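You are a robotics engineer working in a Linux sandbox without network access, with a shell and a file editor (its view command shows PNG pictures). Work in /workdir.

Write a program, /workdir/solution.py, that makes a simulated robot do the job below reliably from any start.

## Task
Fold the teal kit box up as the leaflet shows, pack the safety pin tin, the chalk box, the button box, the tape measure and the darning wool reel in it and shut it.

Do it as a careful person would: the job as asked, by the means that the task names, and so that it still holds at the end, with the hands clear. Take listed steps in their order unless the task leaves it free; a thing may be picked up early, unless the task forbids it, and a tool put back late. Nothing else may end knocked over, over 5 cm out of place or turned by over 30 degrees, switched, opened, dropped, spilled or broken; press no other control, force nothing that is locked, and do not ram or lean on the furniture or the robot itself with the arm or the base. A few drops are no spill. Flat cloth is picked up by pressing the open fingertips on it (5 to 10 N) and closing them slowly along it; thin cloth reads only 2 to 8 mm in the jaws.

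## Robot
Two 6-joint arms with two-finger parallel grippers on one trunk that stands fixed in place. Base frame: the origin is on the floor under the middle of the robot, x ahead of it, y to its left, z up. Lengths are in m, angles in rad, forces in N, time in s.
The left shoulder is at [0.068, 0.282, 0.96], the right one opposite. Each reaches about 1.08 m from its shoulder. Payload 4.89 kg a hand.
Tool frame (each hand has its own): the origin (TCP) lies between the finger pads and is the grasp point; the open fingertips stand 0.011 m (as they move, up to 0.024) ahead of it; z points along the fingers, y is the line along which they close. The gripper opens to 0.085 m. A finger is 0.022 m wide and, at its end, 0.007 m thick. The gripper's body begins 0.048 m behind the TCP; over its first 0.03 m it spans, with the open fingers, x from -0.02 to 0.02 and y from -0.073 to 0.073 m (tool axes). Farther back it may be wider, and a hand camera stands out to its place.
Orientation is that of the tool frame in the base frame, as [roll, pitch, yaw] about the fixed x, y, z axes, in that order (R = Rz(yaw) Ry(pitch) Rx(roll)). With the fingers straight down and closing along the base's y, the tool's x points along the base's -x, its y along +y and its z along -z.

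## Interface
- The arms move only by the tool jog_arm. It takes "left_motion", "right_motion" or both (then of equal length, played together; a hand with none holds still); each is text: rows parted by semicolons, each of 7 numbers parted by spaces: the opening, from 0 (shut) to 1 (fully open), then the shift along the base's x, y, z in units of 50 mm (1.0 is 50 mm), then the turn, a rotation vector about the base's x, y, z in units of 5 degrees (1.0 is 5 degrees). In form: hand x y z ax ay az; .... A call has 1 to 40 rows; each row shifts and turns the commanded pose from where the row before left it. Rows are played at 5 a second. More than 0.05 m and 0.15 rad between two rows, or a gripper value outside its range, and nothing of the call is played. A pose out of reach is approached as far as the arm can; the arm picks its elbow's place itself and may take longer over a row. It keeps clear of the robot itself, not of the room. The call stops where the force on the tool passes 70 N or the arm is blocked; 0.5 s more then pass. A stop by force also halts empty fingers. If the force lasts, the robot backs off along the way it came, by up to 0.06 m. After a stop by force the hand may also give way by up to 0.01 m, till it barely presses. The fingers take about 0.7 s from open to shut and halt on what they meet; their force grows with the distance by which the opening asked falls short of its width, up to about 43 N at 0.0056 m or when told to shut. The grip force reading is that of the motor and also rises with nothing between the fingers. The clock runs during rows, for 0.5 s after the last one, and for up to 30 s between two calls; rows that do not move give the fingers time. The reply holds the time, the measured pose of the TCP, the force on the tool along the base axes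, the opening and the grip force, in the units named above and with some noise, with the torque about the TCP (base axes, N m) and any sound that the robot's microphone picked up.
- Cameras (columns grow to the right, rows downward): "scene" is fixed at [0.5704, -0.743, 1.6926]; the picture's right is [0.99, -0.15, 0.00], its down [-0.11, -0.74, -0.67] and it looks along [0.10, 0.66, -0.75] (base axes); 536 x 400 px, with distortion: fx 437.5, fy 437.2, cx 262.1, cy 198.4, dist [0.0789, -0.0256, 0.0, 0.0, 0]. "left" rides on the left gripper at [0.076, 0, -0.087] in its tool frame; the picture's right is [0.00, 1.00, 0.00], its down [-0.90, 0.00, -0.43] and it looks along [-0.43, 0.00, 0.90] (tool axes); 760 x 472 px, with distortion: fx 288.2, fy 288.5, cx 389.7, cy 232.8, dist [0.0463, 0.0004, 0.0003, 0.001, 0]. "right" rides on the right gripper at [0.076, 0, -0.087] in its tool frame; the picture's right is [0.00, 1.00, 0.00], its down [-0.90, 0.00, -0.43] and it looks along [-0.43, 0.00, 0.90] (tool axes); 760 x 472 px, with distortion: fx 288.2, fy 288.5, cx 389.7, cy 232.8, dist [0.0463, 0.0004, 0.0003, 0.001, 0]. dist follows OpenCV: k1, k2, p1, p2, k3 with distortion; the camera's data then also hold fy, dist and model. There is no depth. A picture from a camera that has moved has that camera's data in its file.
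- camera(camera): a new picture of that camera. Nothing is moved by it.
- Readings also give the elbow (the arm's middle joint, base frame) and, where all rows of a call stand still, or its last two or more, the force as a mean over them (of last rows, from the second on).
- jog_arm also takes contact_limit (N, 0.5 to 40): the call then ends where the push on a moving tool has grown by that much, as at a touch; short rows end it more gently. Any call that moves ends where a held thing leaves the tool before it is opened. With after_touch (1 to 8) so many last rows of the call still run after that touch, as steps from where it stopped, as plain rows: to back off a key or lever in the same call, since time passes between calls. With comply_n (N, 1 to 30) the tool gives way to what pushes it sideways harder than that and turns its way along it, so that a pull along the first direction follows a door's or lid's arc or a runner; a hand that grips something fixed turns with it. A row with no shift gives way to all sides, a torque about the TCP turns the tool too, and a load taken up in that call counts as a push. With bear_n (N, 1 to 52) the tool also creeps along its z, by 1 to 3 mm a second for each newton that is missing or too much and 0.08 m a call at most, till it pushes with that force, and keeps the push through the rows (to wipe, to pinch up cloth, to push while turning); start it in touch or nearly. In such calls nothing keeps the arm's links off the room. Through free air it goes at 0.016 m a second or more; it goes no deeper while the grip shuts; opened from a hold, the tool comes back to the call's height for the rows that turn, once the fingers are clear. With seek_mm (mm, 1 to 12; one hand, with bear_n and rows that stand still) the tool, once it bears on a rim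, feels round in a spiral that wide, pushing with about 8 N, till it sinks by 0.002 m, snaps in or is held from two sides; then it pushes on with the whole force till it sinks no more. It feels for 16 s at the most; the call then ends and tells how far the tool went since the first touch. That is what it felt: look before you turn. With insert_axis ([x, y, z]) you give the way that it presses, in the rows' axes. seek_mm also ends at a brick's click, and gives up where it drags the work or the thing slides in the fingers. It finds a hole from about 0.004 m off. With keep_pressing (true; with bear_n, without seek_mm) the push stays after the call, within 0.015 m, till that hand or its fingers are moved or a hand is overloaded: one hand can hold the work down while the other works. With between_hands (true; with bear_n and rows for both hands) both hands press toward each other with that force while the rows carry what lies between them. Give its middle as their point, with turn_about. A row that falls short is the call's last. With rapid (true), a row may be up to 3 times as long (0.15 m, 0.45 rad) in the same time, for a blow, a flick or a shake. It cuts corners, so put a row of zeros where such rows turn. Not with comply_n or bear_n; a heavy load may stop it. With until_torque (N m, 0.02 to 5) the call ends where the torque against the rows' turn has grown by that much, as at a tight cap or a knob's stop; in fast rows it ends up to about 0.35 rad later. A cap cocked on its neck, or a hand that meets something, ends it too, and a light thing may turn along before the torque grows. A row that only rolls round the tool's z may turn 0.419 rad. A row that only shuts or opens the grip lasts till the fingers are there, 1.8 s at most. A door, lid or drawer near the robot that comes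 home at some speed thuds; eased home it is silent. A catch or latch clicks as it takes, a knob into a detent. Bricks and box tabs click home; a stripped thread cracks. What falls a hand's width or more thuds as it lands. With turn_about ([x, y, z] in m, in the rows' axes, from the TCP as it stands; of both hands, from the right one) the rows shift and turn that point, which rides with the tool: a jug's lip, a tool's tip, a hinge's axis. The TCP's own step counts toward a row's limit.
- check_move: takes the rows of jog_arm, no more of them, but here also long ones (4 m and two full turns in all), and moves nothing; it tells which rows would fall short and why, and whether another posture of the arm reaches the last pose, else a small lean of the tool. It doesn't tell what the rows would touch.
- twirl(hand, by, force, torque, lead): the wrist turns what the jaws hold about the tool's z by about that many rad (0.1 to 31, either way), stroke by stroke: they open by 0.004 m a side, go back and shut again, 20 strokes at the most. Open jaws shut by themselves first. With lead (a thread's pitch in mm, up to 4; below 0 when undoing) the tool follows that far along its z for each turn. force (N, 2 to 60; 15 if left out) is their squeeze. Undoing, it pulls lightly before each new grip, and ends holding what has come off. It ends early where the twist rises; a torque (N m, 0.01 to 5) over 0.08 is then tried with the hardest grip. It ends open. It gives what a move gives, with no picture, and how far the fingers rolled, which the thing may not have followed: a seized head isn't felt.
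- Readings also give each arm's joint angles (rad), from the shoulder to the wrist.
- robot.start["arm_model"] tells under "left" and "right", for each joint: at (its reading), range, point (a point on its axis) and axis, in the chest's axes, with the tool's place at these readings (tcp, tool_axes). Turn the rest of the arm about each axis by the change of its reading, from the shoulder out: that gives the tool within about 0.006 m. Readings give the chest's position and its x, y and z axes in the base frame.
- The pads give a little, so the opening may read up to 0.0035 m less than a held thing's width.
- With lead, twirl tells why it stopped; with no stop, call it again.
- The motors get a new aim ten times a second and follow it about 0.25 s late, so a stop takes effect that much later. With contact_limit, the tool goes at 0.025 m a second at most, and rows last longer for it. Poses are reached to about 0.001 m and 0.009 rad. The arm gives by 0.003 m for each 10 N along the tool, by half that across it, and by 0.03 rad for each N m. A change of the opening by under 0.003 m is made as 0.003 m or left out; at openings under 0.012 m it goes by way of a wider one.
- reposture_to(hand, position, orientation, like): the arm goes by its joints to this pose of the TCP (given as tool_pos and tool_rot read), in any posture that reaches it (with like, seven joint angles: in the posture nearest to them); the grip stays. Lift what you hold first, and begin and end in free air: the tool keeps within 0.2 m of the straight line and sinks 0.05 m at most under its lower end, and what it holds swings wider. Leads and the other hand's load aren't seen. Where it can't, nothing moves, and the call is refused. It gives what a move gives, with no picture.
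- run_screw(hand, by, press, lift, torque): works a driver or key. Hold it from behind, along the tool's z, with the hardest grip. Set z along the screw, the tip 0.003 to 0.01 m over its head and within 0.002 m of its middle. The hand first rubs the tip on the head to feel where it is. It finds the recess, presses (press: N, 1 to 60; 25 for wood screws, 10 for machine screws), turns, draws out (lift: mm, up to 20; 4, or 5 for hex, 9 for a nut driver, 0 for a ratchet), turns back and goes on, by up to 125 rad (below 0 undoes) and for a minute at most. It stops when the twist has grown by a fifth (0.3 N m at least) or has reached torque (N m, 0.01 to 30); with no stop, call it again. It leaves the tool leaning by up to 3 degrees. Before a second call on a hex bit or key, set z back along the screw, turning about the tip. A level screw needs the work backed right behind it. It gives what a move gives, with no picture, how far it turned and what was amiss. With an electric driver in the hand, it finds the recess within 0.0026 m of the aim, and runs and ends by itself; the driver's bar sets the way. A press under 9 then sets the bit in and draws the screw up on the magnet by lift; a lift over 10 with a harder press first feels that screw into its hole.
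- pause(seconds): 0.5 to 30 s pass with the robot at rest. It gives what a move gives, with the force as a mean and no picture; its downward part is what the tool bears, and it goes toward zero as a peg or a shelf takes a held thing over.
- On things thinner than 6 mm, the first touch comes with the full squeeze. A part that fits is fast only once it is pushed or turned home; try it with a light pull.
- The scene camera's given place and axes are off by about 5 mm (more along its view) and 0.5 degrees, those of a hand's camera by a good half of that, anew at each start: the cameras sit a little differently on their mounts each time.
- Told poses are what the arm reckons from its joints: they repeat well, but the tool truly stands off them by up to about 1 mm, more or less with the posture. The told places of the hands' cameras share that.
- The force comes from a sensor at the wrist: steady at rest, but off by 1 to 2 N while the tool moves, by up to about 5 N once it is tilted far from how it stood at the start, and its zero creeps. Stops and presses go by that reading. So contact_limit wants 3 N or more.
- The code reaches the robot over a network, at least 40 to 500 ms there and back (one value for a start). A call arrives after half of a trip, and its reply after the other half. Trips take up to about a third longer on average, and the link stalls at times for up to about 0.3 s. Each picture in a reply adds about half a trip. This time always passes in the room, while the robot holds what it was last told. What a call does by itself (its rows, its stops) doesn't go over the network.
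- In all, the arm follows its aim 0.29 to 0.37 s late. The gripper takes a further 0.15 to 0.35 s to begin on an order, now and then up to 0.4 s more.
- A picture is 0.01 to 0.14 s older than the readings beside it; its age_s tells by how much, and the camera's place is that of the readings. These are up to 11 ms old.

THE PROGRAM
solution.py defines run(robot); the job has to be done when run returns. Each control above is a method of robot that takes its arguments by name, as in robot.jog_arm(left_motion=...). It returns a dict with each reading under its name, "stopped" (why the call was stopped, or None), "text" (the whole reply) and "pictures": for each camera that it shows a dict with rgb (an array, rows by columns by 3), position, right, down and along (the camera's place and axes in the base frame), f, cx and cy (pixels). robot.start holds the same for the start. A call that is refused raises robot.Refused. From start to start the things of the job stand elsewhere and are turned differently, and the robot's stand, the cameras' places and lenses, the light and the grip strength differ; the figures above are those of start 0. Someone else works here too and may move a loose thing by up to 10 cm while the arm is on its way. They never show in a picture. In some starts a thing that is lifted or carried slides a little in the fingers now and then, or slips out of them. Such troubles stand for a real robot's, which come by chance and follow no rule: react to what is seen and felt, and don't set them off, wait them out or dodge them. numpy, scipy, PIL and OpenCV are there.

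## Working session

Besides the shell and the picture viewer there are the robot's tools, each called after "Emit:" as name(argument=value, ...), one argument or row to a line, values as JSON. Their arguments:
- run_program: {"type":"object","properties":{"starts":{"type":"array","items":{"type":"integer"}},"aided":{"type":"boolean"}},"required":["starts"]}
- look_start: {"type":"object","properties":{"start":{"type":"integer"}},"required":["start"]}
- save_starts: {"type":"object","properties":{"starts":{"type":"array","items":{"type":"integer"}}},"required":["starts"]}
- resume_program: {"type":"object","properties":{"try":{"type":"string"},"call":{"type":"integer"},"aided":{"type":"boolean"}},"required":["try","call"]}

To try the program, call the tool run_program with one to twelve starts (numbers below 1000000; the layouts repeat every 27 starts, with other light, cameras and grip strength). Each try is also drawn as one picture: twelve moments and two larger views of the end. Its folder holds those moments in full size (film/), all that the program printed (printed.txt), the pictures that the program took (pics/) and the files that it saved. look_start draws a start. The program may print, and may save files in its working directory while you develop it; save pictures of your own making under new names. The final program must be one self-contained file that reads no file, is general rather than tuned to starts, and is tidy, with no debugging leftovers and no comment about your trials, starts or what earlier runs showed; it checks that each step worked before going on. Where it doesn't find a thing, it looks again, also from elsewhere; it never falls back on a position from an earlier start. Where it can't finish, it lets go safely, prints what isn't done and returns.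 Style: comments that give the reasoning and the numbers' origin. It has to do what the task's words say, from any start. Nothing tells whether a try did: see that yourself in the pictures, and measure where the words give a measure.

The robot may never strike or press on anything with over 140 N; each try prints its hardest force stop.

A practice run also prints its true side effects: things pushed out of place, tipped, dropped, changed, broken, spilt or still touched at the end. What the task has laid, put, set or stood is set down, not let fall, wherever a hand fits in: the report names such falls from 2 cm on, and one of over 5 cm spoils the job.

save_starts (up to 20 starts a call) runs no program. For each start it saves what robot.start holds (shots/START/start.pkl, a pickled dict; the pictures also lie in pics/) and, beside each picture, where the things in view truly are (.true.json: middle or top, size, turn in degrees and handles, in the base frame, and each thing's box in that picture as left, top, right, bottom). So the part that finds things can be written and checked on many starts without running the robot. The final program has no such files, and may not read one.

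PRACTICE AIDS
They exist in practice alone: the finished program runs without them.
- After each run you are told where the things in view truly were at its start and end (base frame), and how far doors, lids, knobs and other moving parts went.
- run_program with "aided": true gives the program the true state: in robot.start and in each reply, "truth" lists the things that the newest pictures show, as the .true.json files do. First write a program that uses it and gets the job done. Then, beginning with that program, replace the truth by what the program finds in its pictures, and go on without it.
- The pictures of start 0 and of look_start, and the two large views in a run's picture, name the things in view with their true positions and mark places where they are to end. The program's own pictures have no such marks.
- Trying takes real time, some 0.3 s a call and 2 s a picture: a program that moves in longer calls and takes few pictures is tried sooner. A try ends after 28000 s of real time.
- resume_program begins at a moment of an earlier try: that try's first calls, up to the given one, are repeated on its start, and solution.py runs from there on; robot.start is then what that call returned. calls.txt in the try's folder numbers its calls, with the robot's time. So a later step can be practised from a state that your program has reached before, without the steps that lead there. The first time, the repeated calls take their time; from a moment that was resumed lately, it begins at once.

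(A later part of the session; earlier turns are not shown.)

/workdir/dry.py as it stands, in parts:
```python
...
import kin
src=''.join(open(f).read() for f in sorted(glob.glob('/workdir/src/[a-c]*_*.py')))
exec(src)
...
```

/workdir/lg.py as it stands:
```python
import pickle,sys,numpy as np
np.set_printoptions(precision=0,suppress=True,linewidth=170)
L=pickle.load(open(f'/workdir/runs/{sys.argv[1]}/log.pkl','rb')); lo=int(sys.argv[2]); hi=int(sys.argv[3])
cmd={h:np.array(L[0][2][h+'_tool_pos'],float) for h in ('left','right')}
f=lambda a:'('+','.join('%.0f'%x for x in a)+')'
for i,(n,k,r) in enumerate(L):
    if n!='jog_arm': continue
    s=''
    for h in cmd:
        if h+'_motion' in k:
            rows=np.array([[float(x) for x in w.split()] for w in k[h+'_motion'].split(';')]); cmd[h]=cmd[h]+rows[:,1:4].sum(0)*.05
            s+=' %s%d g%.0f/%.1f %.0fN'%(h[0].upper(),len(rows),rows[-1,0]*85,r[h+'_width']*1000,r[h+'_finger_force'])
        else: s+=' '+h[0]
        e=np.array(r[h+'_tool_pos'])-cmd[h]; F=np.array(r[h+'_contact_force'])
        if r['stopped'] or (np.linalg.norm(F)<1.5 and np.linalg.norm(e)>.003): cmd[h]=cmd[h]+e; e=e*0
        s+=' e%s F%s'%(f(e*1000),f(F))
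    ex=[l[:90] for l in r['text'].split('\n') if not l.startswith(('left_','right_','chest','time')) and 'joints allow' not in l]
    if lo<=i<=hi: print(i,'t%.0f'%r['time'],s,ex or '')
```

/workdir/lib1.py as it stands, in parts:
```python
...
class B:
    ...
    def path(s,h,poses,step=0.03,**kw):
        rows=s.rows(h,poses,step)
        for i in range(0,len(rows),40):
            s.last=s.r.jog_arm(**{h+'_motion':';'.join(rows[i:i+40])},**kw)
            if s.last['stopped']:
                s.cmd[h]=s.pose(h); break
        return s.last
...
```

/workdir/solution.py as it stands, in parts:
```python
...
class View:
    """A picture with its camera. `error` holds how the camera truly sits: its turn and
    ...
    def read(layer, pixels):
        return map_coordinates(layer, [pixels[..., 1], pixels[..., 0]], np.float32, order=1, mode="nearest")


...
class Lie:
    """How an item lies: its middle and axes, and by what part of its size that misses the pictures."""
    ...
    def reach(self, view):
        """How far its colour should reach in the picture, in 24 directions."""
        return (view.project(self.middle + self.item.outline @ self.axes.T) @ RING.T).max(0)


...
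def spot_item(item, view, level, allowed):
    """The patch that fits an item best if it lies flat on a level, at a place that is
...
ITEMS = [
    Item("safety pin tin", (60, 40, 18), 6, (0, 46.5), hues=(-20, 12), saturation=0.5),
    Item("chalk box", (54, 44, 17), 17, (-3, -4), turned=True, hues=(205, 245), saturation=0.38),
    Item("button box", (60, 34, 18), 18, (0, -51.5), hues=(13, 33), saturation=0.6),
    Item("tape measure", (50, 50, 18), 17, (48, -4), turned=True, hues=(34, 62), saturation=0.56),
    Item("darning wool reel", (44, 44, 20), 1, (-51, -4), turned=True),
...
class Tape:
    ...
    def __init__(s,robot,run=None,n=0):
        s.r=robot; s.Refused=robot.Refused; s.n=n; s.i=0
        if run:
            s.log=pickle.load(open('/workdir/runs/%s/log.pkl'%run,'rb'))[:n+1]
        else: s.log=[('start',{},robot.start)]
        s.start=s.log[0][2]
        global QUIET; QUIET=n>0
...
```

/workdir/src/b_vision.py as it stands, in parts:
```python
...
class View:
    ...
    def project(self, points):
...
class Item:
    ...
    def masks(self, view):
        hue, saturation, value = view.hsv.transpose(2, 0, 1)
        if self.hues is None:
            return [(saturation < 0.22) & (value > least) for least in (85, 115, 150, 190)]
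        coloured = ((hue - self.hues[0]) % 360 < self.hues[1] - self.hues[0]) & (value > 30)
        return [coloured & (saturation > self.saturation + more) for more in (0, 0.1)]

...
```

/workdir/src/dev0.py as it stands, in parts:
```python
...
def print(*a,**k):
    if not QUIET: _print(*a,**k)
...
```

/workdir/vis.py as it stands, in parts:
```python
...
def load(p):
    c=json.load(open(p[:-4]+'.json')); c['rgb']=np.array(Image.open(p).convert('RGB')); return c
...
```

Emit:
run_program(
  starts=[1,15,22,29],
  aided=true,
)

```text
start 1: the program ran to its end; ended at 780 s after 509 calls; force stops 0; side effects: none; picture: runs/043_start1/film.png
truly, at the start (base frame, m): teal kit box middle [0.765, -0.018, 0.91], turned 180.0 degrees; safety pin tin middle [0.765, 0.275, 0.918], turned -86.0 degrees; teal kit box inside top [0.765, -0.02, 0.912], turned 180.0 degrees; chalk box middle [0.68, 0.275, 0.917], turned -93.0 degrees; button box middle [0.72, -0.455, 0.918], turned -85.0 degrees; tape measure middle [0.85, 0.275, 0.918], turned -90.0 degrees; darning wool reel middle [0.82, -0.455, 0.919], turned -90.0 degrees; teal kit box right front ear middle [0.652, 0.094, 0.91], turned to -0.0 degrees (shut 90.0, open 0.0); teal kit box right lid wing middle [0.662, -0.243, 0.91], turned to 0.0 degrees (shut 90.0, open 0.0); teal kit box right back ear middle [0.652, -0.131, 0.91], turned to 0.0 degrees (shut 90.0, open 0.0); teal kit box inner wall middle [0.765, 0.154, 0.91], turned to -0.0 degrees (shut 90.0, open 0.0); teal kit box wall top middle [0.765, 0.125, 0.91], turned to -0.0 degrees (shut 90.0, open 0.0); teal kit box right side middle [0.652, -0.018, 0.91], turned to -0.0 degrees (shut 90.0, open 0.0); teal kit box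 front wall middle [0.765, 0.095, 0.91], turned to -0.0 degrees (shut 90.0, open 0.0); teal kit box lid middle [0.765, -0.24, 0.91], turned to 0.0 degrees (shut 90.0, open 0.0); teal kit box lid flap middle [0.765, -0.343, 0.91], turned to 0.0 degrees (shut 90.0, open 0.0)
truly, at the end (base frame, m): teal kit box middle [0.725, -0.02, 0.91], turned -180.0 degrees; teal kit box wall top middle [0.725, 0.063, 0.963], turned to 94.7 degrees (shut 90.0, open 0.0); teal kit box front wall middle [0.725, 0.067, 0.937], turned to 89.5 degrees (shut 90.0, open 0.0); teal kit box lid flap middle [0.725, 0.056, 0.941], turned to 86.1 degrees (shut 90.0, open 0.0); teal kit box inner wall middle [0.725, 0.06, 0.937], turned to 85.6 degrees (shut 90.0, open 0.0); teal kit box back wall middle [0.726, -0.108, 0.937], turned to 87.6 degrees (shut 90.0, open 0.0); teal kit box right back ear middle [0.668, -0.104, 0.937], turned to 89.5 degrees (shut 90.0, open 0.0); teal kit box lid middle [0.725, -0.027, 0.963], turned to 92.6 degrees (shut 90.0, open 0.0); black project board middle [0.766, -0.09, 0.904], turned -90.0 degrees; teal kit box right lid wing middle [0.642, -0.024, 0.942], turned to 88.0 degrees (shut 90.0, open 0.0); teal kit box right side middle [0.639, -0.02, 0.937], turned to 89.8 degrees (shut 90.0, open 0.0); teal kit box left lid wing middle [0.808, -0.023, 0.942], turned to 88.0 degrees (shut 90.0, open 0.0); teal kit box left side middle [0.812, -0.02, 0.937], turned to 89.8 degrees (shut 90.0, open 0.0); clothes brush middle [0.96, 0.41, 0.918], turned -176.0 degrees; leaflet middle [1.071, 0.019, 1.037], turned -85.0 degrees
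truly, parts that move: teal kit box right front ear turns from 90 (shut) to 0 (open) degrees: -0 at the start, -53 to 147.4 on the way, 89.6 at the end; teal kit box right lid wing turns from 90 (shut) to 0 (open) degrees: 0 at the start, 0 to 146.2 on the way, 88 at the end; teal kit box right back ear turns from 90 (shut) to 0 (open) degrees: 0 at the start, -52.9 to 145.9 on the way, 89.5 at the end; teal kit box inner wall turns from 90 (shut) to 0 (open) degrees: -0 at the start, -0 to 109.4 on the way, 85.6 at the end; teal kit box wall top turns from 90 (shut) to 0 (open) degrees: -0 at the start, -0 to 96.3 on the way, 94.7 at the end; teal kit box right side turns from 90 (shut) to 0 (open) degrees: -0 at the start, -0 to 153.3 on the way, 89.8 at the end; teal kit box front wall turns from 90 (shut) to 0 (open) degrees: -0 at the start, -0 to 90.5 on the way, 89.5 at the end; teal kit box lid turns from 90 (shut) to 0 (open) degrees: 0 at the start, -0.4 to 92.6 on the way, 92.6 at the end
c32 t70 400/428 (720,-19,0.3) err(-0.5,0.2,0.3) fs 89/? ffe -28/-27 fbe -27/-27
c44 t104 369/445 (721,-19,0.5) err(-1.1,0.1,-0.5) ns 88/? nfe -26/-25 nbe -25/-25
c57 t145 402/421 (721,-19,0.5) err(-0.7,0.0,-0.5) fs 89/? ns 86/? fbe 83/84 nbe 83/84
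c70 t186 358/402 (721,-19,0.9) err(-0.7,-0.1,-0.1) fs 88/? ns 86/? ffe 85/85 nfe 84/85
c86 t234 340/354 (722,-21,0.4) err(-0.8,-0.1,0.4) fw 90/90 r 50/94 iw 70/86 fs 91/? ns 85/?
clicks 2
c119 t317 309/340 (723,-21,0.6) err(-0.6,-0.2,-0.4) f 60/? fw 86/? nw 85/85
c130 t357 289/359 (725,-21,0.4) err(-0.4,-0.2,0.4) bw 38/? l -1/? f 59/59
== call 130 open
c140 l safet [ 44 297   6] m2 t0 e[ 0  0 -2]
SLIP c173 stopped in row 2 (left hand): the held t
c184 l safet [ 44 297   6] m2 t0 e[ 0  0 -3]
c219 t432 17/55 NOFIT (724,-23,0.6) err(-0.5,-1.5,0.6)
fetch false c223
c229 l safet [ 40 229   6] m2 t0 e[ 0  0 -2]
c264 t468 16/54 NOFIT (724,-23,0.6) err(-0.5,-1.5,0.6)
fetch false c268
c274 l safet [ 40 229   7] m2 t0 e[ 0  0 -2]
c319 l safet [ 1 45  8] m3 t0 e[ 1  1 -3]
c325 l chalk [-42 297   9] m1 t0 e[0 0 1]
SLIP c356 stopped in row 7 (left hand): the held t
c367 l chalk [-31 224   9] m1 t0 e[0 0 1]
c409 l chalk [-4 -6 12] m1 t0 e[-1  1  1]
c416 r butto [  -4 -436    7] m1 t0 e[ 0  0 -1]
c439 l butto [  0 -52  11] m3 t0 e[0 1 0]
c445 l tape  [128 297   9] m1 t0 e[-1  0  1]
c467 l tape  [54 -6 10] m3 t0 e[-1  0 -1]
c474 r darni [  93 -436    9] m2 t0 e[-1 -1  0]
c496 l darni [-51  -5  15] m8 t18 e[0 0 3]
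== call 499 packed
c509 t779 316/331 (723,-21,0.4) err(-2.2,-0.5,0.4) bw 88/88 l 91/?
== call 509 end

start 15: the program ran to its end; ended at 686 s after 489 calls; force stops 0; side effects: none; picture: runs/043_start15/film.png
truly, at the start (base frame, m): teal kit box middle [0.71, 0.046, 0.91], turned -180.0 degrees; safety pin tin middle [0.71, 0.339, 0.918], turned -86.0 degrees; teal kit box inside top [0.71, 0.044, 0.912], turned -180.0 degrees; chalk box middle [0.625, 0.339, 0.917], turned -93.0 degrees; button box middle [0.666, -0.391, 0.918], turned -85.0 degrees; tape measure middle [0.795, 0.339, 0.918], turned -90.0 degrees; darning wool reel middle [0.766, -0.391, 0.919], turned -90.0 degrees; teal kit box right lid wing middle [0.608, -0.179, 0.91], turned to 0.0 degrees (shut 90.0, open 0.0); teal kit box right back ear middle [0.598, -0.067, 0.91], turned to 0.0 degrees (shut 90.0, open 0.0); teal kit box lid middle [0.711, -0.175, 0.91], turned to 0.0 degrees (shut 90.0, open 0.0); teal kit box back wall middle [0.711, -0.067, 0.91], turned to -0.0 degrees (shut 90.0, open 0.0); teal kit box right side middle [0.597, 0.046, 0.91], turned to -0.0 degrees (shut 90.0, open 0.0); black project board middle [0.711, -0.026, 0.904], turned -90.0 degrees; teal kit box lid flap middle [0.711, -0.279, 0.91], turned to 0.0 degrees (shut 90.0, open 0.0); teal kit box left lid wing middle [0.813, -0.179, 0.91], turned to 0.0 degrees (shut 90.0, open 0.0); teal kit box left back ear middle [0.824, -0.066, 0.91], turned to 0.0 degrees (shut 90.0, open 0.0)
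truly, at the end (base frame, m): teal kit box middle [0.674, 0.048, 0.91], turned -179.0 degrees; teal kit box wall top middle [0.672, 0.131, 0.963], turned to 94.2 degrees (shut 90.0, open 0.0); teal kit box front wall middle [0.672, 0.135, 0.937], turned to 89.5 degrees (shut 90.0, open 0.0); teal kit box right front ear middle [0.615, 0.13, 0.937], turned to 89.6 degrees (shut 90.0, open 0.0); teal kit box lid flap middle [0.672, 0.123, 0.941], turned to 86.4 degrees (shut 90.0, open 0.0); teal kit box inner wall middle [0.672, 0.128, 0.937], turned to 85.7 degrees (shut 90.0, open 0.0); teal kit box back wall middle [0.675, -0.04, 0.937], turned to 87.6 degrees (shut 90.0, open 0.0); teal kit box right back ear middle [0.618, -0.037, 0.937], turned to 89.5 degrees (shut 90.0, open 0.0); teal kit box lid middle [0.674, 0.041, 0.963], turned to 92.6 degrees (shut 90.0, open 0.0); black project board middle [0.712, -0.026, 0.904], turned -90.0 degrees; teal kit box right lid wing middle [0.591, 0.043, 0.943], turned to 88.0 degrees (shut 90.0, open 0.0); teal kit box right side middle [0.587, 0.046, 0.937], turned to 89.8 degrees (shut 90.0, open 0.0); teal kit box left lid wing middle [0.756, 0.046, 0.943], turned to 88.0 degrees (shut 90.0, open 0.0); teal kit box left side middle [0.76, 0.05, 0.937], turned to 89.7 degrees (shut 90.0, open 0.0); leaflet middle [0.983, 0.006, 1.037], turned -89.0 degrees; clothes brush middle [0.91, 0.46, 0.918], turned -176.0 degrees
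truly, parts that move: teal kit box right lid wing turns from 90 (shut) to 0 (open) degrees: 0 at the start, 0 to 147.8 on the way, 88 at the end; teal kit box right back ear turns from 90 (shut) to 0 (open) degrees: 0 at the start, -53.5 to 146.2 on the way, 89.5 at the end; teal kit box lid turns from 90 (shut) to 0 (open) degrees: 0 at the start, -0.2 to 92.6 on the way, 92.6 at the end; teal kit box back wall turns from 90 (shut) to 0 (open) degrees: -0 at the start, -0.1 to 90.5 on the way, 87.6 at the end; teal kit box right side turns from 90 (shut) to 0 (open) degrees: -0 at the start, -0 to 153.5 on the way, 89.8 at the end; teal kit box lid flap turns from 90 (shut) to 0 (open) degrees: 0 at the start, 0 to 104.4 on the way, 86.4 at the end; teal kit box left lid wing turns from 90 (shut) to 0 (open) degrees: 0 at the start, 0 to 146.6 on the way, 88 at the end; teal kit box left back ear turns from 90 (shut) to 0 (open) degrees: 0 at the start, -50.6 to 146.9 on the way, 89.5 at the end
c32 t64 428/437 (668,46,0.8) err(0.7,1.1,-0.2) fs 88/? ffe -23/-22 fbe -22/-22
c44 t96 392/484 (670,46,1.2) err(1.0,1.1,0.2) ns 87/? nfe -26/-25 nbe -25/-25
c57 t134 384/489 (670,46,1.2) err(0.3,1.3,0.2) fs 87/? ns 87/? fbe 83/84 nbe 84/85
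c69 t173 358/405 (671,46,1.2) err(1.1,1.0,0.2) fs 88/? ns 86/? ffe 83/84 nfe 83/83
c87 t220 335/363 (672,46,0.9) err(0.9,1.0,-0.1) fw 91/90 r 41/94 iw 80/86 fs 91/? ns 84/?
clicks 2
c118 t297 295/375 (673,46,1.0) err(0.5,0.9,-0.0) f 62/? fw 85/? nw 91/85
c129 t333 276/375 (674,46,1.3) err(-0.0,1.4,0.3) bw 38/? l -0/? f 59/59
== call 129 open
c139 l safet [ 45 294   6] m2 t0 e[ 1  2 -2]
fetch false c178
c184 l safet [ 40 232   6] m2 t0 e[ 1  1 -2]
fetch false c223
c229 l safet [ 39 231   6] m2 t0 e[ 1  1 -2]
fetch false c268
c274 l safet [ 40 231   6] m2 t0 e[ 1  1 -2]
c309 t451 25/49 NOFIT (675,45,1.2) err(1.3,0.4,0.2)
c319 l safet [ 1 47  8] m3 t0 e[ 1  1 -3]
c325 l chalk [-42 296   9] m1 t0 e[0 2 2]
c357 t490 39/101 NOFIT (675,45,1.2) err(1.3,0.4,0.2)
c367 l chalk [-3 -3 12] m1 t0 e[0 1 1]
c374 r butto [ -15 -436    7] m1 t0 e[ 1  0 -1]
c396 l butto [  0 -52  12] m2 t0 e[0 1 0]
c402 l tape  [127 293   9] m2 t0 e[0 2 0]
c423 l tape  [47 -7 10] m2 t0 e[ 0  1 -1]
c430 r darni [  83 -438    8] m2 t0 e[ 1  0 -1]
c461 l darni NOT SEEN
c476 l darni [-52  -7  16] m8 t18 e[0 1 3]
== call 479 packed
c489 t686 283/304 (673,49,1.2) err(-0.5,0.6,0.2) bw 88/88 l 92/?
== call 489 end

start 22: the program ran to its end; ended at 799 s after 487 calls; force stops 0; side effects: none; picture: runs/043_start22/film.png
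truly, at the start (base frame, m): teal kit box middle [0.815, 0.082, 0.91], turned 180.0 degrees; safety pin tin middle [0.815, 0.375, 0.918], turned -86.0 degrees; teal kit box inside top [0.815, 0.08, 0.912], turned 180.0 degrees; chalk box middle [0.73, 0.375, 0.917], turned -93.0 degrees; button box middle [0.77, -0.355, 0.918], turned -85.0 degrees; tape measure middle [0.9, 0.375, 0.918], turned -90.0 degrees; darning wool reel middle [0.87, -0.355, 0.919], turned -90.0 degrees; teal kit box right lid wing middle [0.712, -0.143, 0.91], turned to 0.0 degrees (shut 90.0, open 0.0); teal kit box right back ear middle [0.702, -0.031, 0.91], turned to 0.0 degrees (shut 90.0, open 0.0); teal kit box right front ear middle [0.702, 0.194, 0.91], turned to -0.0 degrees (shut 90.0, open 0.0); teal kit box right side middle [0.702, 0.082, 0.91], turned to -0.0 degrees (shut 90.0, open 0.0)
truly, at the end (base frame, m): teal kit box middle [0.777, 0.078, 0.91], turned -180.0 degrees; teal kit box wall top middle [0.777, 0.162, 0.963], turned to 94.9 degrees (shut 90.0, open 0.0); teal kit box front wall middle [0.777, 0.165, 0.937], turned to 89.5 degrees (shut 90.0, open 0.0); teal kit box lid flap middle [0.777, 0.154, 0.941], turned to 86.1 degrees (shut 90.0, open 0.0); teal kit box inner wall middle [0.777, 0.158, 0.937], turned to 85.4 degrees (shut 90.0, open 0.0); teal kit box back wall middle [0.777, -0.009, 0.937], turned to 87.6 degrees (shut 90.0, open 0.0); teal kit box right back ear middle [0.72, -0.005, 0.937], turned to 89.5 degrees (shut 90.0, open 0.0); teal kit box lid middle [0.777, 0.071, 0.963], turned to 92.6 degrees (shut 90.0, open 0.0); black project board middle [0.816, 0.01, 0.904], turned -90.0 degrees; teal kit box right lid wing middle [0.694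, 0.074, 0.943], turned to 88.0 degrees (shut 90.0, open 0.0); teal kit box right side middle [0.69, 0.078, 0.937], turned to 89.8 degrees (shut 90.0, open 0.0); teal kit box left lid wing middle [0.86, 0.075, 0.943], turned to 88.0 degrees (shut 90.0, open 0.0); teal kit box left side middle [0.863, 0.078, 0.937], turned to 89.8 degrees (shut 90.0, open 0.0); leaflet middle [1.113, 0.031, 1.037], turned -82.0 degrees; clothes brush middle [1.01, 0.51, 0.918], turned -176.0 degrees
truly, parts that move: teal kit box right lid wing turns from 90 (shut) to 0 (open) degrees: 0 at the start, 0 to 146.5 on the way, 88 at the end; teal kit box right back ear turns from 90 (shut) to 0 (open) degrees: 0 at the start, -45.2 to 146 on the way, 89.5 at the end; teal kit box right front ear turns from 90 (shut) to 0 (open) degrees: -0 at the start, -45.2 to 146.9 on the way, 89.6 at the end; teal kit box right side turns from 90 (shut) to 0 (open) degrees: -0 at the start, -0.1 to 151.2 on the way, 89.8 at the end; teal kit box lid turns from 90 (shut) to 0 (open) degrees: 0 at the start, -0.5 to 92.6 on the way, 92.6 at the end; teal kit box front wall turns from 90 (shut) to 0 (open) degrees: -0 at the start, -0 to 90.8 on the way, 89.5 at the end; teal kit box wall top turns from 90 (shut) to 0 (open) degrees: -0 at the start, -0 to 96.2 on the way, 94.9 at the end; teal kit box inner wall turns from 90 (shut) to 0 (open) degrees: -0 at the start, -0 to 109 on the way, 85.4 at the end
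c32 t73 395/405 (771,80,0.1) err(0.5,-0.7,0.1) fs 88/? ffe -17/-17 fbe -17/-17
c44 t107 381/442 (773,80,0.5) err(0.5,-0.7,-0.5) ns 87/? nfe -21/-20 nbe -20/-20
c56 t147 373/414 (773,80,0.5) err(-0.1,-0.6,-0.5) fs 88/? ns 86/? fbe 83/84 nbe 83/84
c68 t187 378/399 (773,80,0.7) err(0.3,-0.7,-0.3) fs 88/? ns 86/? ffe 84/84 nfe 84/85
c84 t234 336/359 (774,78,0.3) err(0.1,-1.4,0.3) fw 90/90 r 51/94 iw 70/86 fs 91/? ns 85/?
clicks 2
c115 t316 283/367 (776,77,0.3) err(-0.3,-1.9,-0.7) f 60/? fw 87/? nw 91/85
c126 t356 266/361 (778,78,-0.0) err(0.5,-0.4,-0.0) bw 38/? l -0/? f 58/58
== call 126 open
c136 l safet [ 41 298   6] m2 t0 e[ 2 -1 -2]
c171 t401 12/55 NOFIT (776,77,-0.1) err(-0.6,-1.2,-0.1)
fetch false c175
c181 l safet [ 40 229   6] m2 t0 e[ 1  0 -2]
c216 t438 11/55 NOFIT (776,77,-0.1) err(-0.6,-1.2,-0.1)
fetch false c220
c226 l safet [ 40 229   6] m2 t0 e[ 1  0 -2]
c261 t477 11/55 NOFIT (776,77,-0.1) err(-0.6,-1.2,-0.1)
fetch false c265
c271 l safet [ 40 229   7] m2 t0 e[ 1 -1 -1]
c316 l safet [ 1 47  7] m3 t0 e[ 2 -1 -3]
c322 l chalk [-46 297   9] m1 t0 e[1 0 2]
c354 t568 42/107 NOFIT (778,77,-0.0) err(1.5,-1.0,-0.0)
c364 l chalk [-3 -3 12] m1 t0 e[1 0 2]
c371 r butto [  -7 -434    8] m1 t0 e[ 1 -2  0]
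c393 l butto [  0 -52  11] m3 t0 e[ 1 -1  1]
c399 l tape  [124 298   9] m2 t0 e[ 1 -1  1]
c421 l tape  [47 -9 11] m4 t0 e[0 0 0]
c428 r darni [  95 -435    9] m2 t0 e[ 0 -2  0]
c459 l darni NOT SEEN
c474 l darni [-50  -7  15] m9 t20 e[1 0 3]
== call 477 packed
c487 t798 285/300 (776,77,-0.1) err(-1.4,-1.1,-0.1) bw 88/88 l 91/?
== call 487 end

start 29: the program ran to its end; ended at 241 s after 89 calls; force stops 0; side effects: none; picture: runs/043_start29/film.png
truly, at the start (base frame, m): teal kit box middle [0.765, 0.132, 0.91], turned 180.0 degrees; safety pin tin middle [0.765, 0.425, 0.918], turned -86.0 degrees; teal kit box inside top [0.765, 0.13, 0.912], turned 180.0 degrees; chalk box middle [0.68, 0.425, 0.917], turned -93.0 degrees; button box middle [0.72, -0.305, 0.918], turned -85.0 degrees; tape measure middle [0.85, 0.425, 0.918], turned -90.0 degrees; darning wool reel middle [0.82, -0.305, 0.919], turned -90.0 degrees; teal kit box right front ear middle [0.652, 0.244, 0.91], turned to -0.0 degrees (shut 90.0, open 0.0); teal kit box inner wall middle [0.765, 0.304, 0.91], turned to -0.0 degrees (shut 90.0, open 0.0); teal kit box wall top middle [0.765, 0.275, 0.91], turned to -0.0 degrees (shut 90.0, open 0.0); teal kit box front wall middle [0.765, 0.245, 0.91], turned to -0.0 degrees (shut 90.0, open 0.0); teal kit box right side middle [0.652, 0.132, 0.91], turned to -0.0 degrees (shut 90.0, open 0.0); teal kit box left front ear middle [0.878, 0.244, 0.91], turned to -0.0 degrees (shut 90.0, open 0.0)
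truly, at the end (base frame, m): teal kit box middle [0.721, 0.131, 0.911], turned -180.0 degrees; safety pin tin middle [0.766, 0.425, 0.918], turned -86.0 degrees; teal kit box inside top [0.721, 0.129, 0.912], turned -180.0 degrees; chalk box middle [0.681, 0.425, 0.917], turned -93.0 degrees; button box middle [0.721, -0.305, 0.918], turned -85.0 degrees; tape measure middle [0.851, 0.425, 0.918], turned -90.0 degrees; darning wool reel middle [0.821, -0.305, 0.919], turned -90.0 degrees; teal kit box wall top middle [0.72, 0.214, 0.965], turned to 69.5 degrees (shut 90.0, open 0.0); teal kit box front wall middle [0.72, 0.217, 0.937], turned to 89.8 degrees (shut 90.0, open 0.0); teal kit box inner wall middle [0.72, 0.21, 0.94], turned to 109.0 degrees (shut 90.0, open 0.0); teal kit box right front ear middle [0.663, 0.214, 0.937], turned to 89.6 degrees (shut 90.0, open 0.0); teal kit box right back ear middle [0.664, 0.044, 0.937], turned to 83.6 degrees (shut 90.0, open 0.0); teal kit box lid middle [0.722, -0.091, 0.91], turned to 0.1 degrees (shut 90.0, open 0.0); teal kit box back wall middle [0.721, 0.017, 0.911], turned to -0.1 degrees (shut 90.0, open 0.0); teal kit box left back ear middle [0.778, 0.044, 0.937], turned to 83.2 degrees (shut 90.0, open 0.0); teal kit box right lid wing middle [0.619, -0.095, 0.911], turned to 0.0 degrees (shut 90.0, open 0.0)
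truly, parts that move: teal kit box right front ear turns from 90 (shut) to 0 (open) degrees: -0 at the start, -49.5 to 146.2 on the way, 89.6 at the end; teal kit box inner wall turns from 90 (shut) to 0 (open) degrees: -0 at the start, -0 to 109.1 on the way, 109 at the end; teal kit box wall top turns from 90 (shut) to 0 (open) degrees: -0 at the start, -0 to 97.9 on the way, 69.5 at the end; teal kit box front wall turns from 90 (shut) to 0 (open) degrees: -0 at the start, -0 to 90.7 on the way, 89.8 at the end; teal kit box right side turns from 90 (shut) to 0 (open) degrees: -0 at the start, -0 to 152.3 on the way, 90.2 at the end; teal kit box left front ear turns from 90 (shut) to 0 (open) degrees: -0 at the start, -54.8 to 145.5 on the way, 89.6 at the end; teal kit box lid turns from 90 (shut) to 0 (open) degrees: 0 at the start, 0 to 0.1 on the way, 0.1 at the end; teal kit box right lid wing turns from 90 (shut) to 0 (open) degrees: 0 at the start, 0 to 0 on the way, 0 at the end
c32 t73 414/426 (719,131,0.2) err(0.4,-0.6,0.2) fs 89/? ffe -25/-26 fbe -26/-26
c44 t106 377/477 (721,131,0.3) err(-0.1,0.3,-0.7) ns 88/? nfe -24/-22 nbe -23/-22
c56 t145 395/423 (721,131,0.3) err(0.3,-0.5,0.3) fs 89/? ns 86/? fbe 83/84 nbe 83/84
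c68 t185 369/407 (721,131,0.5) err(-0.9,-0.6,-0.5) fs 88/? ns 86/? ffe 84/84 nfe 83/84
c89 t240 344/394 (720,130,0.1) err(-0.7,-0.7,0.1) fw 91/90 r 52/70 iw 41/109 fs 91/? ns 85/?
clicks 0
== call 89 end
```

```bash
cd /workdir
python3 lg.py 043_start29 74 88; python3 lg.py 043_start22 74 82;  python3 lg.py 043_start15 75 84; python3 - <<'E'
import pickle,cv2,numpy as np
L=pickle.load(open('/workdir/runs/043_start15/log.pkl','rb'))
idx=[i for i,(n,k,r) in enumerate(L) if n=='camera' and i>430]; print(idx)
ims=[list(L[i][2]['pictures'].values())[0]['rgb'] for i in (idx[1],idx[2],idx[3],idx[-3])]
im=np.vstack([np.hstack(ims[:2]),np.hstack(ims[2:])]); cv2.imwrite('/workdir/v/o.png',cv2.resize(im,None,fx=.8,fy=.8,interpolation=cv2.INTER_AREA)[...,::-1])
E
```

```text
74 t202  L6 g0/0.0 30N e(-2,1,1) F(-0,-0,-0) r e(1,-0,12) F(-3,-2,22) 
75 t210  L32 g32/32.3 0N e(-2,2,3) F(-0,2,5) r e(1,-0,12) F(-3,-2,22) 
76 t213  L8 g36/37.2 3N e(-1,1,3) F(0,2,4) r e(1,-0,12) F(-2,-2,21) 
77 t216  L7 g9/10.6 9N e(-1,1,2) F(0,-2,4) R7 g0/0.0 27N e(-0,1,1) F(0,0,0) 
78 t219  l e(-1,1,2) F(-0,-1,4) R10 g0/0.0 27N e(0,0,1) F(0,0,2) 
79 t222  l e(-2,1,2) F(2,-0,2) R11 g0/0.0 27N e(-0,-0,27) F(-1,-4,42) 
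81 t226  l e(-2,1,2) F(3,0,1) R2 g0/0.0 27N e(-1,-0,31) F(-1,-4,49) 
83 t230  l e(-2,1,2) F(3,0,0) R2 g0/0.0 27N e(-1,-0,35) F(-1,-5,55) 
85 t235  l e(-2,1,2) F(-0,1,2) R9 g0/0.0 27N e(1,0,0) F(0,0,1) 
86 t237  L4 g85/85.1 0N e(-1,1,1) F(-0,-0,-0) r e(0,0,0) F(0,0,1) 
87 t240  L8 g0/0.0 29N e(-1,1,0) F(-0,-0,0) R8 g0/0.0 27N e(-0,0,1) F(0,-0,0) 
74 t213  L32 g32/32.5 1N e(-1,-1,3) F(0,1,4) r e(1,-1,12) F(-1,-1,20) 
75 t216  L8 g36/39.5 11N e(-2,-1,1) F(-2,3,0) r e(1,-1,12) F(-2,-3,21) 
76 t218  L7 g9/10.5 12N e(-1,-2,2) F(-1,-2,3) R7 g0/0.0 32N e(0,0,0) F(1,0,-0) 
77 t222  l e(-1,-2,1) F(0,-1,0) R10 g0/0.0 32N e(1,-0,1) F(-0,0,2) 
78 t225  l e(-1,-2,1) F(2,0,0) R11 g0/0.0 30N e(-0,-1,25) F(-2,-3,41) ['heard: click, click']
80 t230  l e(-1,-2,1) F(0,-0,1) R8 g0/0.0 32N e(0,-0,1) F(-0,0,2) 
81 t232  L4 g85/85.3 0N e(-1,-2,1) F(0,-0,0) r e(0,0,1) F(-0,1,3) 
82 t234  L8 g0/0.0 31N e(-0,-2,1) F(0,-1,-0) R8 g0/0.0 32N e(1,-0,1) F(1,-0,1) 
75 t190  L6 g0/0.0 24N e(1,1,-1) F(0,-0,-1) r e(1,0,11) F(-4,-1,21) 
76 t198  L32 g32/31.7 0N e(1,1,1) F(-3,2,5) r e(1,0,11) F(-3,-1,21) 
77 t200  L8 g36/36.7 1N e(1,-0,-0) F(0,-1,1) r e(1,-0,11) F(-3,-1,21) 
78 t202  L7 g9/10.3 5N e(0,0,-0) F(0,-1,-0) R7 g0/0.0 24N e(0,0,-0) F(0,2,-1) 
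79 t205  l e(-0,-0,0) F(0,0,-0) R10 g0/0.0 24N e(-0,0,0) F(-1,0,-0) 
80 t207  l e(-0,0,0) F(0,0,-0) R11 g0/0.0 25N e(0,-0,0) F(-0,0,2) ['heard: click, click', 'stopped in row 8 (left hand): the held thing left the tool; the commanded pose is now the ']
81 t210  L9 g9/9.6 2N e(-0,-0,-0) F(1,2,-3) R9 g0/0.0 20N e(-0,-1,23) F(-2,-6,43) 
83 t215  l e(0,-0,-0) F(-0,-0,0) R8 g0/0.0 24N e(0,0,-1) F(-0,0,-1) 
84 t217  L4 g85/85.2 0N e(0,-0,-0) F(-0,-0,-0) r e(0,0,-1) F(-0,0,-1) 
[438, 441, 449, 452, 455, 458, 461, 464, 465, 468, 469, 473, 476, 478, 488, 489]
```

View /workdir/v/o.png

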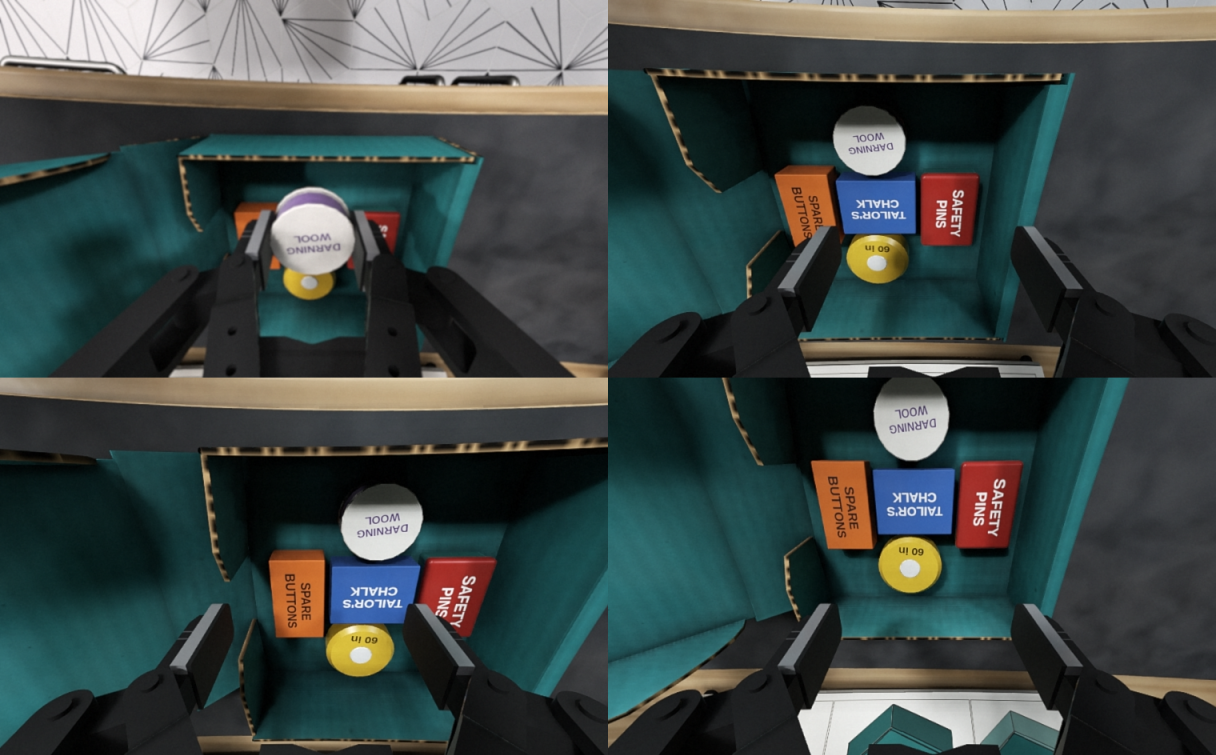

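```bash
cd /workdir && ls runs/043_start15 | head -20 && cat > rp.py <<'E'
"""replay(run, n): the job object of that run just before call n+1; views rebuilt with the current source."""
import pickle,glob,os,sys
def replay(run,n):
    cache='/workdir/v/rp_%s_%d.pkl'%(run,n)
    L=pickle.load(open('/workdir/runs/%s/log.pkl'%run,'rb'))
    if not os.path.exists(cache):
        G={}; exec(open('/workdir/runs/%s/solution.py'%run).read(),G)
        class Stop(BaseException): pass
        class R:
            start=L[0][2]; Refused=KeyError
            def __getattr__(s,k):
                def f(**kw): raise Stop
                return f
        jobs=[]; init=G['Station'].__init__
        def ini(s,r): init(s,r); jobs.append(s)
        G['Station'].__init__=ini
        try: G['dev'](G['Tape'](R(),run,n))
        except Stop: pass
        j=jobs[0]
        pickle.dump(dict(errors=j.errors,box=(j.box.origin,j.box.yaw,j.box.angles),lies={i.name:(l.middle,l.axes) for i,l in getattr(j,'lies',{}).items()}),open(cache,'wb'))
    return L,pickle.load(open(cache,'rb'))
exec(''.join(open(f).read() for f in sorted(glob.glob('/workdir/src/[a-c]*_*.py'))))
np.set_printoptions(precision=1,suppress=True,linewidth=170)
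def vw(L,S,i):
    c=L[i][1]['camera']; return View(c,L[i][2]['pictures'][c],S['errors'][c])
def tr(L,i,name):
    return next((t for t in L[i][2].get('truth',[]) if t['name']==name),None)
E
cat > v/t7.py <<'E'
exec(open('/workdir/rp.py').read())
L,S=replay('043_start15',446)
it=ITEMS[4]
for i in (449,452,455,458,461,473,476):
    v=vw(L,S,i); t=tr(L,i,it.name); T=Lie(it,np.array(t['centre']),np.eye(3))
    f=spot_item(it,v,.912,lambda p:np.linalg.norm(p-T.middle)<.13)
    print(i,'m%.1f'%(f[0].misfit*100),(f[0].middle-T.middle)*1000,np.round(T.reach(v)-f[1][1])[::2])
E
python3 v/t7.py
```

```text
calls.txt
film
film.png
log.pkl
pics
printed.txt
solution.py
449 m13.2 [ 1.9494  0.516  -0.006 ] [-2. -2. -2. -1. -1. -1.  0.  2. 10. 25.  8. -1.]
452 m12.8 [ 1.9438  1.5397 -0.0141] [-4. -4. -3. -1. -0.  1.  2.  3. 11. 27.  8. -2.]
455 m12.5 [ 1.4761  2.6668 -0.0283] [-6. -6. -4. -0.  2.  3.  5.  4.  9. 25.  8. -2.]
458 m13.3 [ 2.1952 -0.95   -0.0506] [ 1. -0. -1. -2. -2. -3. -1.  3. 13. 29.  8.  1.]
461 m13.1 [ 1.9068  0.9591 -0.0194] [-3. -3. -3. -1. -1.  0.  1.  3. 11. 27.  8. -1.]
473 m12.9 [ 1.6906  0.3742 -0.0119] [-1. -2. -2. -1. -1. -1. -0.  1.  9. 24.  7. -1.]
476 m12.8 [ 1.7559  1.5618 -0.0099] [-4. -4. -3. -1.  1.  1.  2.  3. 10. 27.  8. -2.]
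```

```bash
cd /workdir && cat > v/t7.py <<'E'
exec(open('/workdir/rp.py').read())
L,S=replay('043_start15',446)
it=ITEMS[4]
v=vw(L,S,452); t=tr(L,452,it.name); T=Lie(it,np.array(t['centre']),np.eye(3))
c=v.project(T.middle+.01*W).astype(int); sl=np.s_[c[1]-75:c[1]+75,c[0]-75:c[0]+75]
im=v.rgb.astype(np.uint8).copy()
for p in v.project(T.middle+it.outline): cv2.circle(im,tuple(np.round(p).astype(int)),1,(255,0,0),-1)
ms=[np.dstack([m.astype(np.uint8)*255]*3)[sl] for m in it.masks(v)]
cv2.imwrite('/workdir/v/o.png',cv2.resize(np.hstack([im[sl]]+ms),None,fx=1.5,fy=1.5)[...,::-1])
print(v.hsv[c[1]-50:c[1]+50:12,c[0]+5].round(2))
E
python3 v/t7.py
```

```text
[[ 90.3   0.2  19.7]
 [ 75.1   0.1  44. ]
 [ 57.4   0.1  53.9]
 [ 37.    0.1 195.2]
 [319.8   0.1 172.6]
 [283.6   0.1 159.9]
 [ 33.2   0.1 232.9]
 [ 31.5   0.1 233.7]
 [348.9   0.  123. ]]
```

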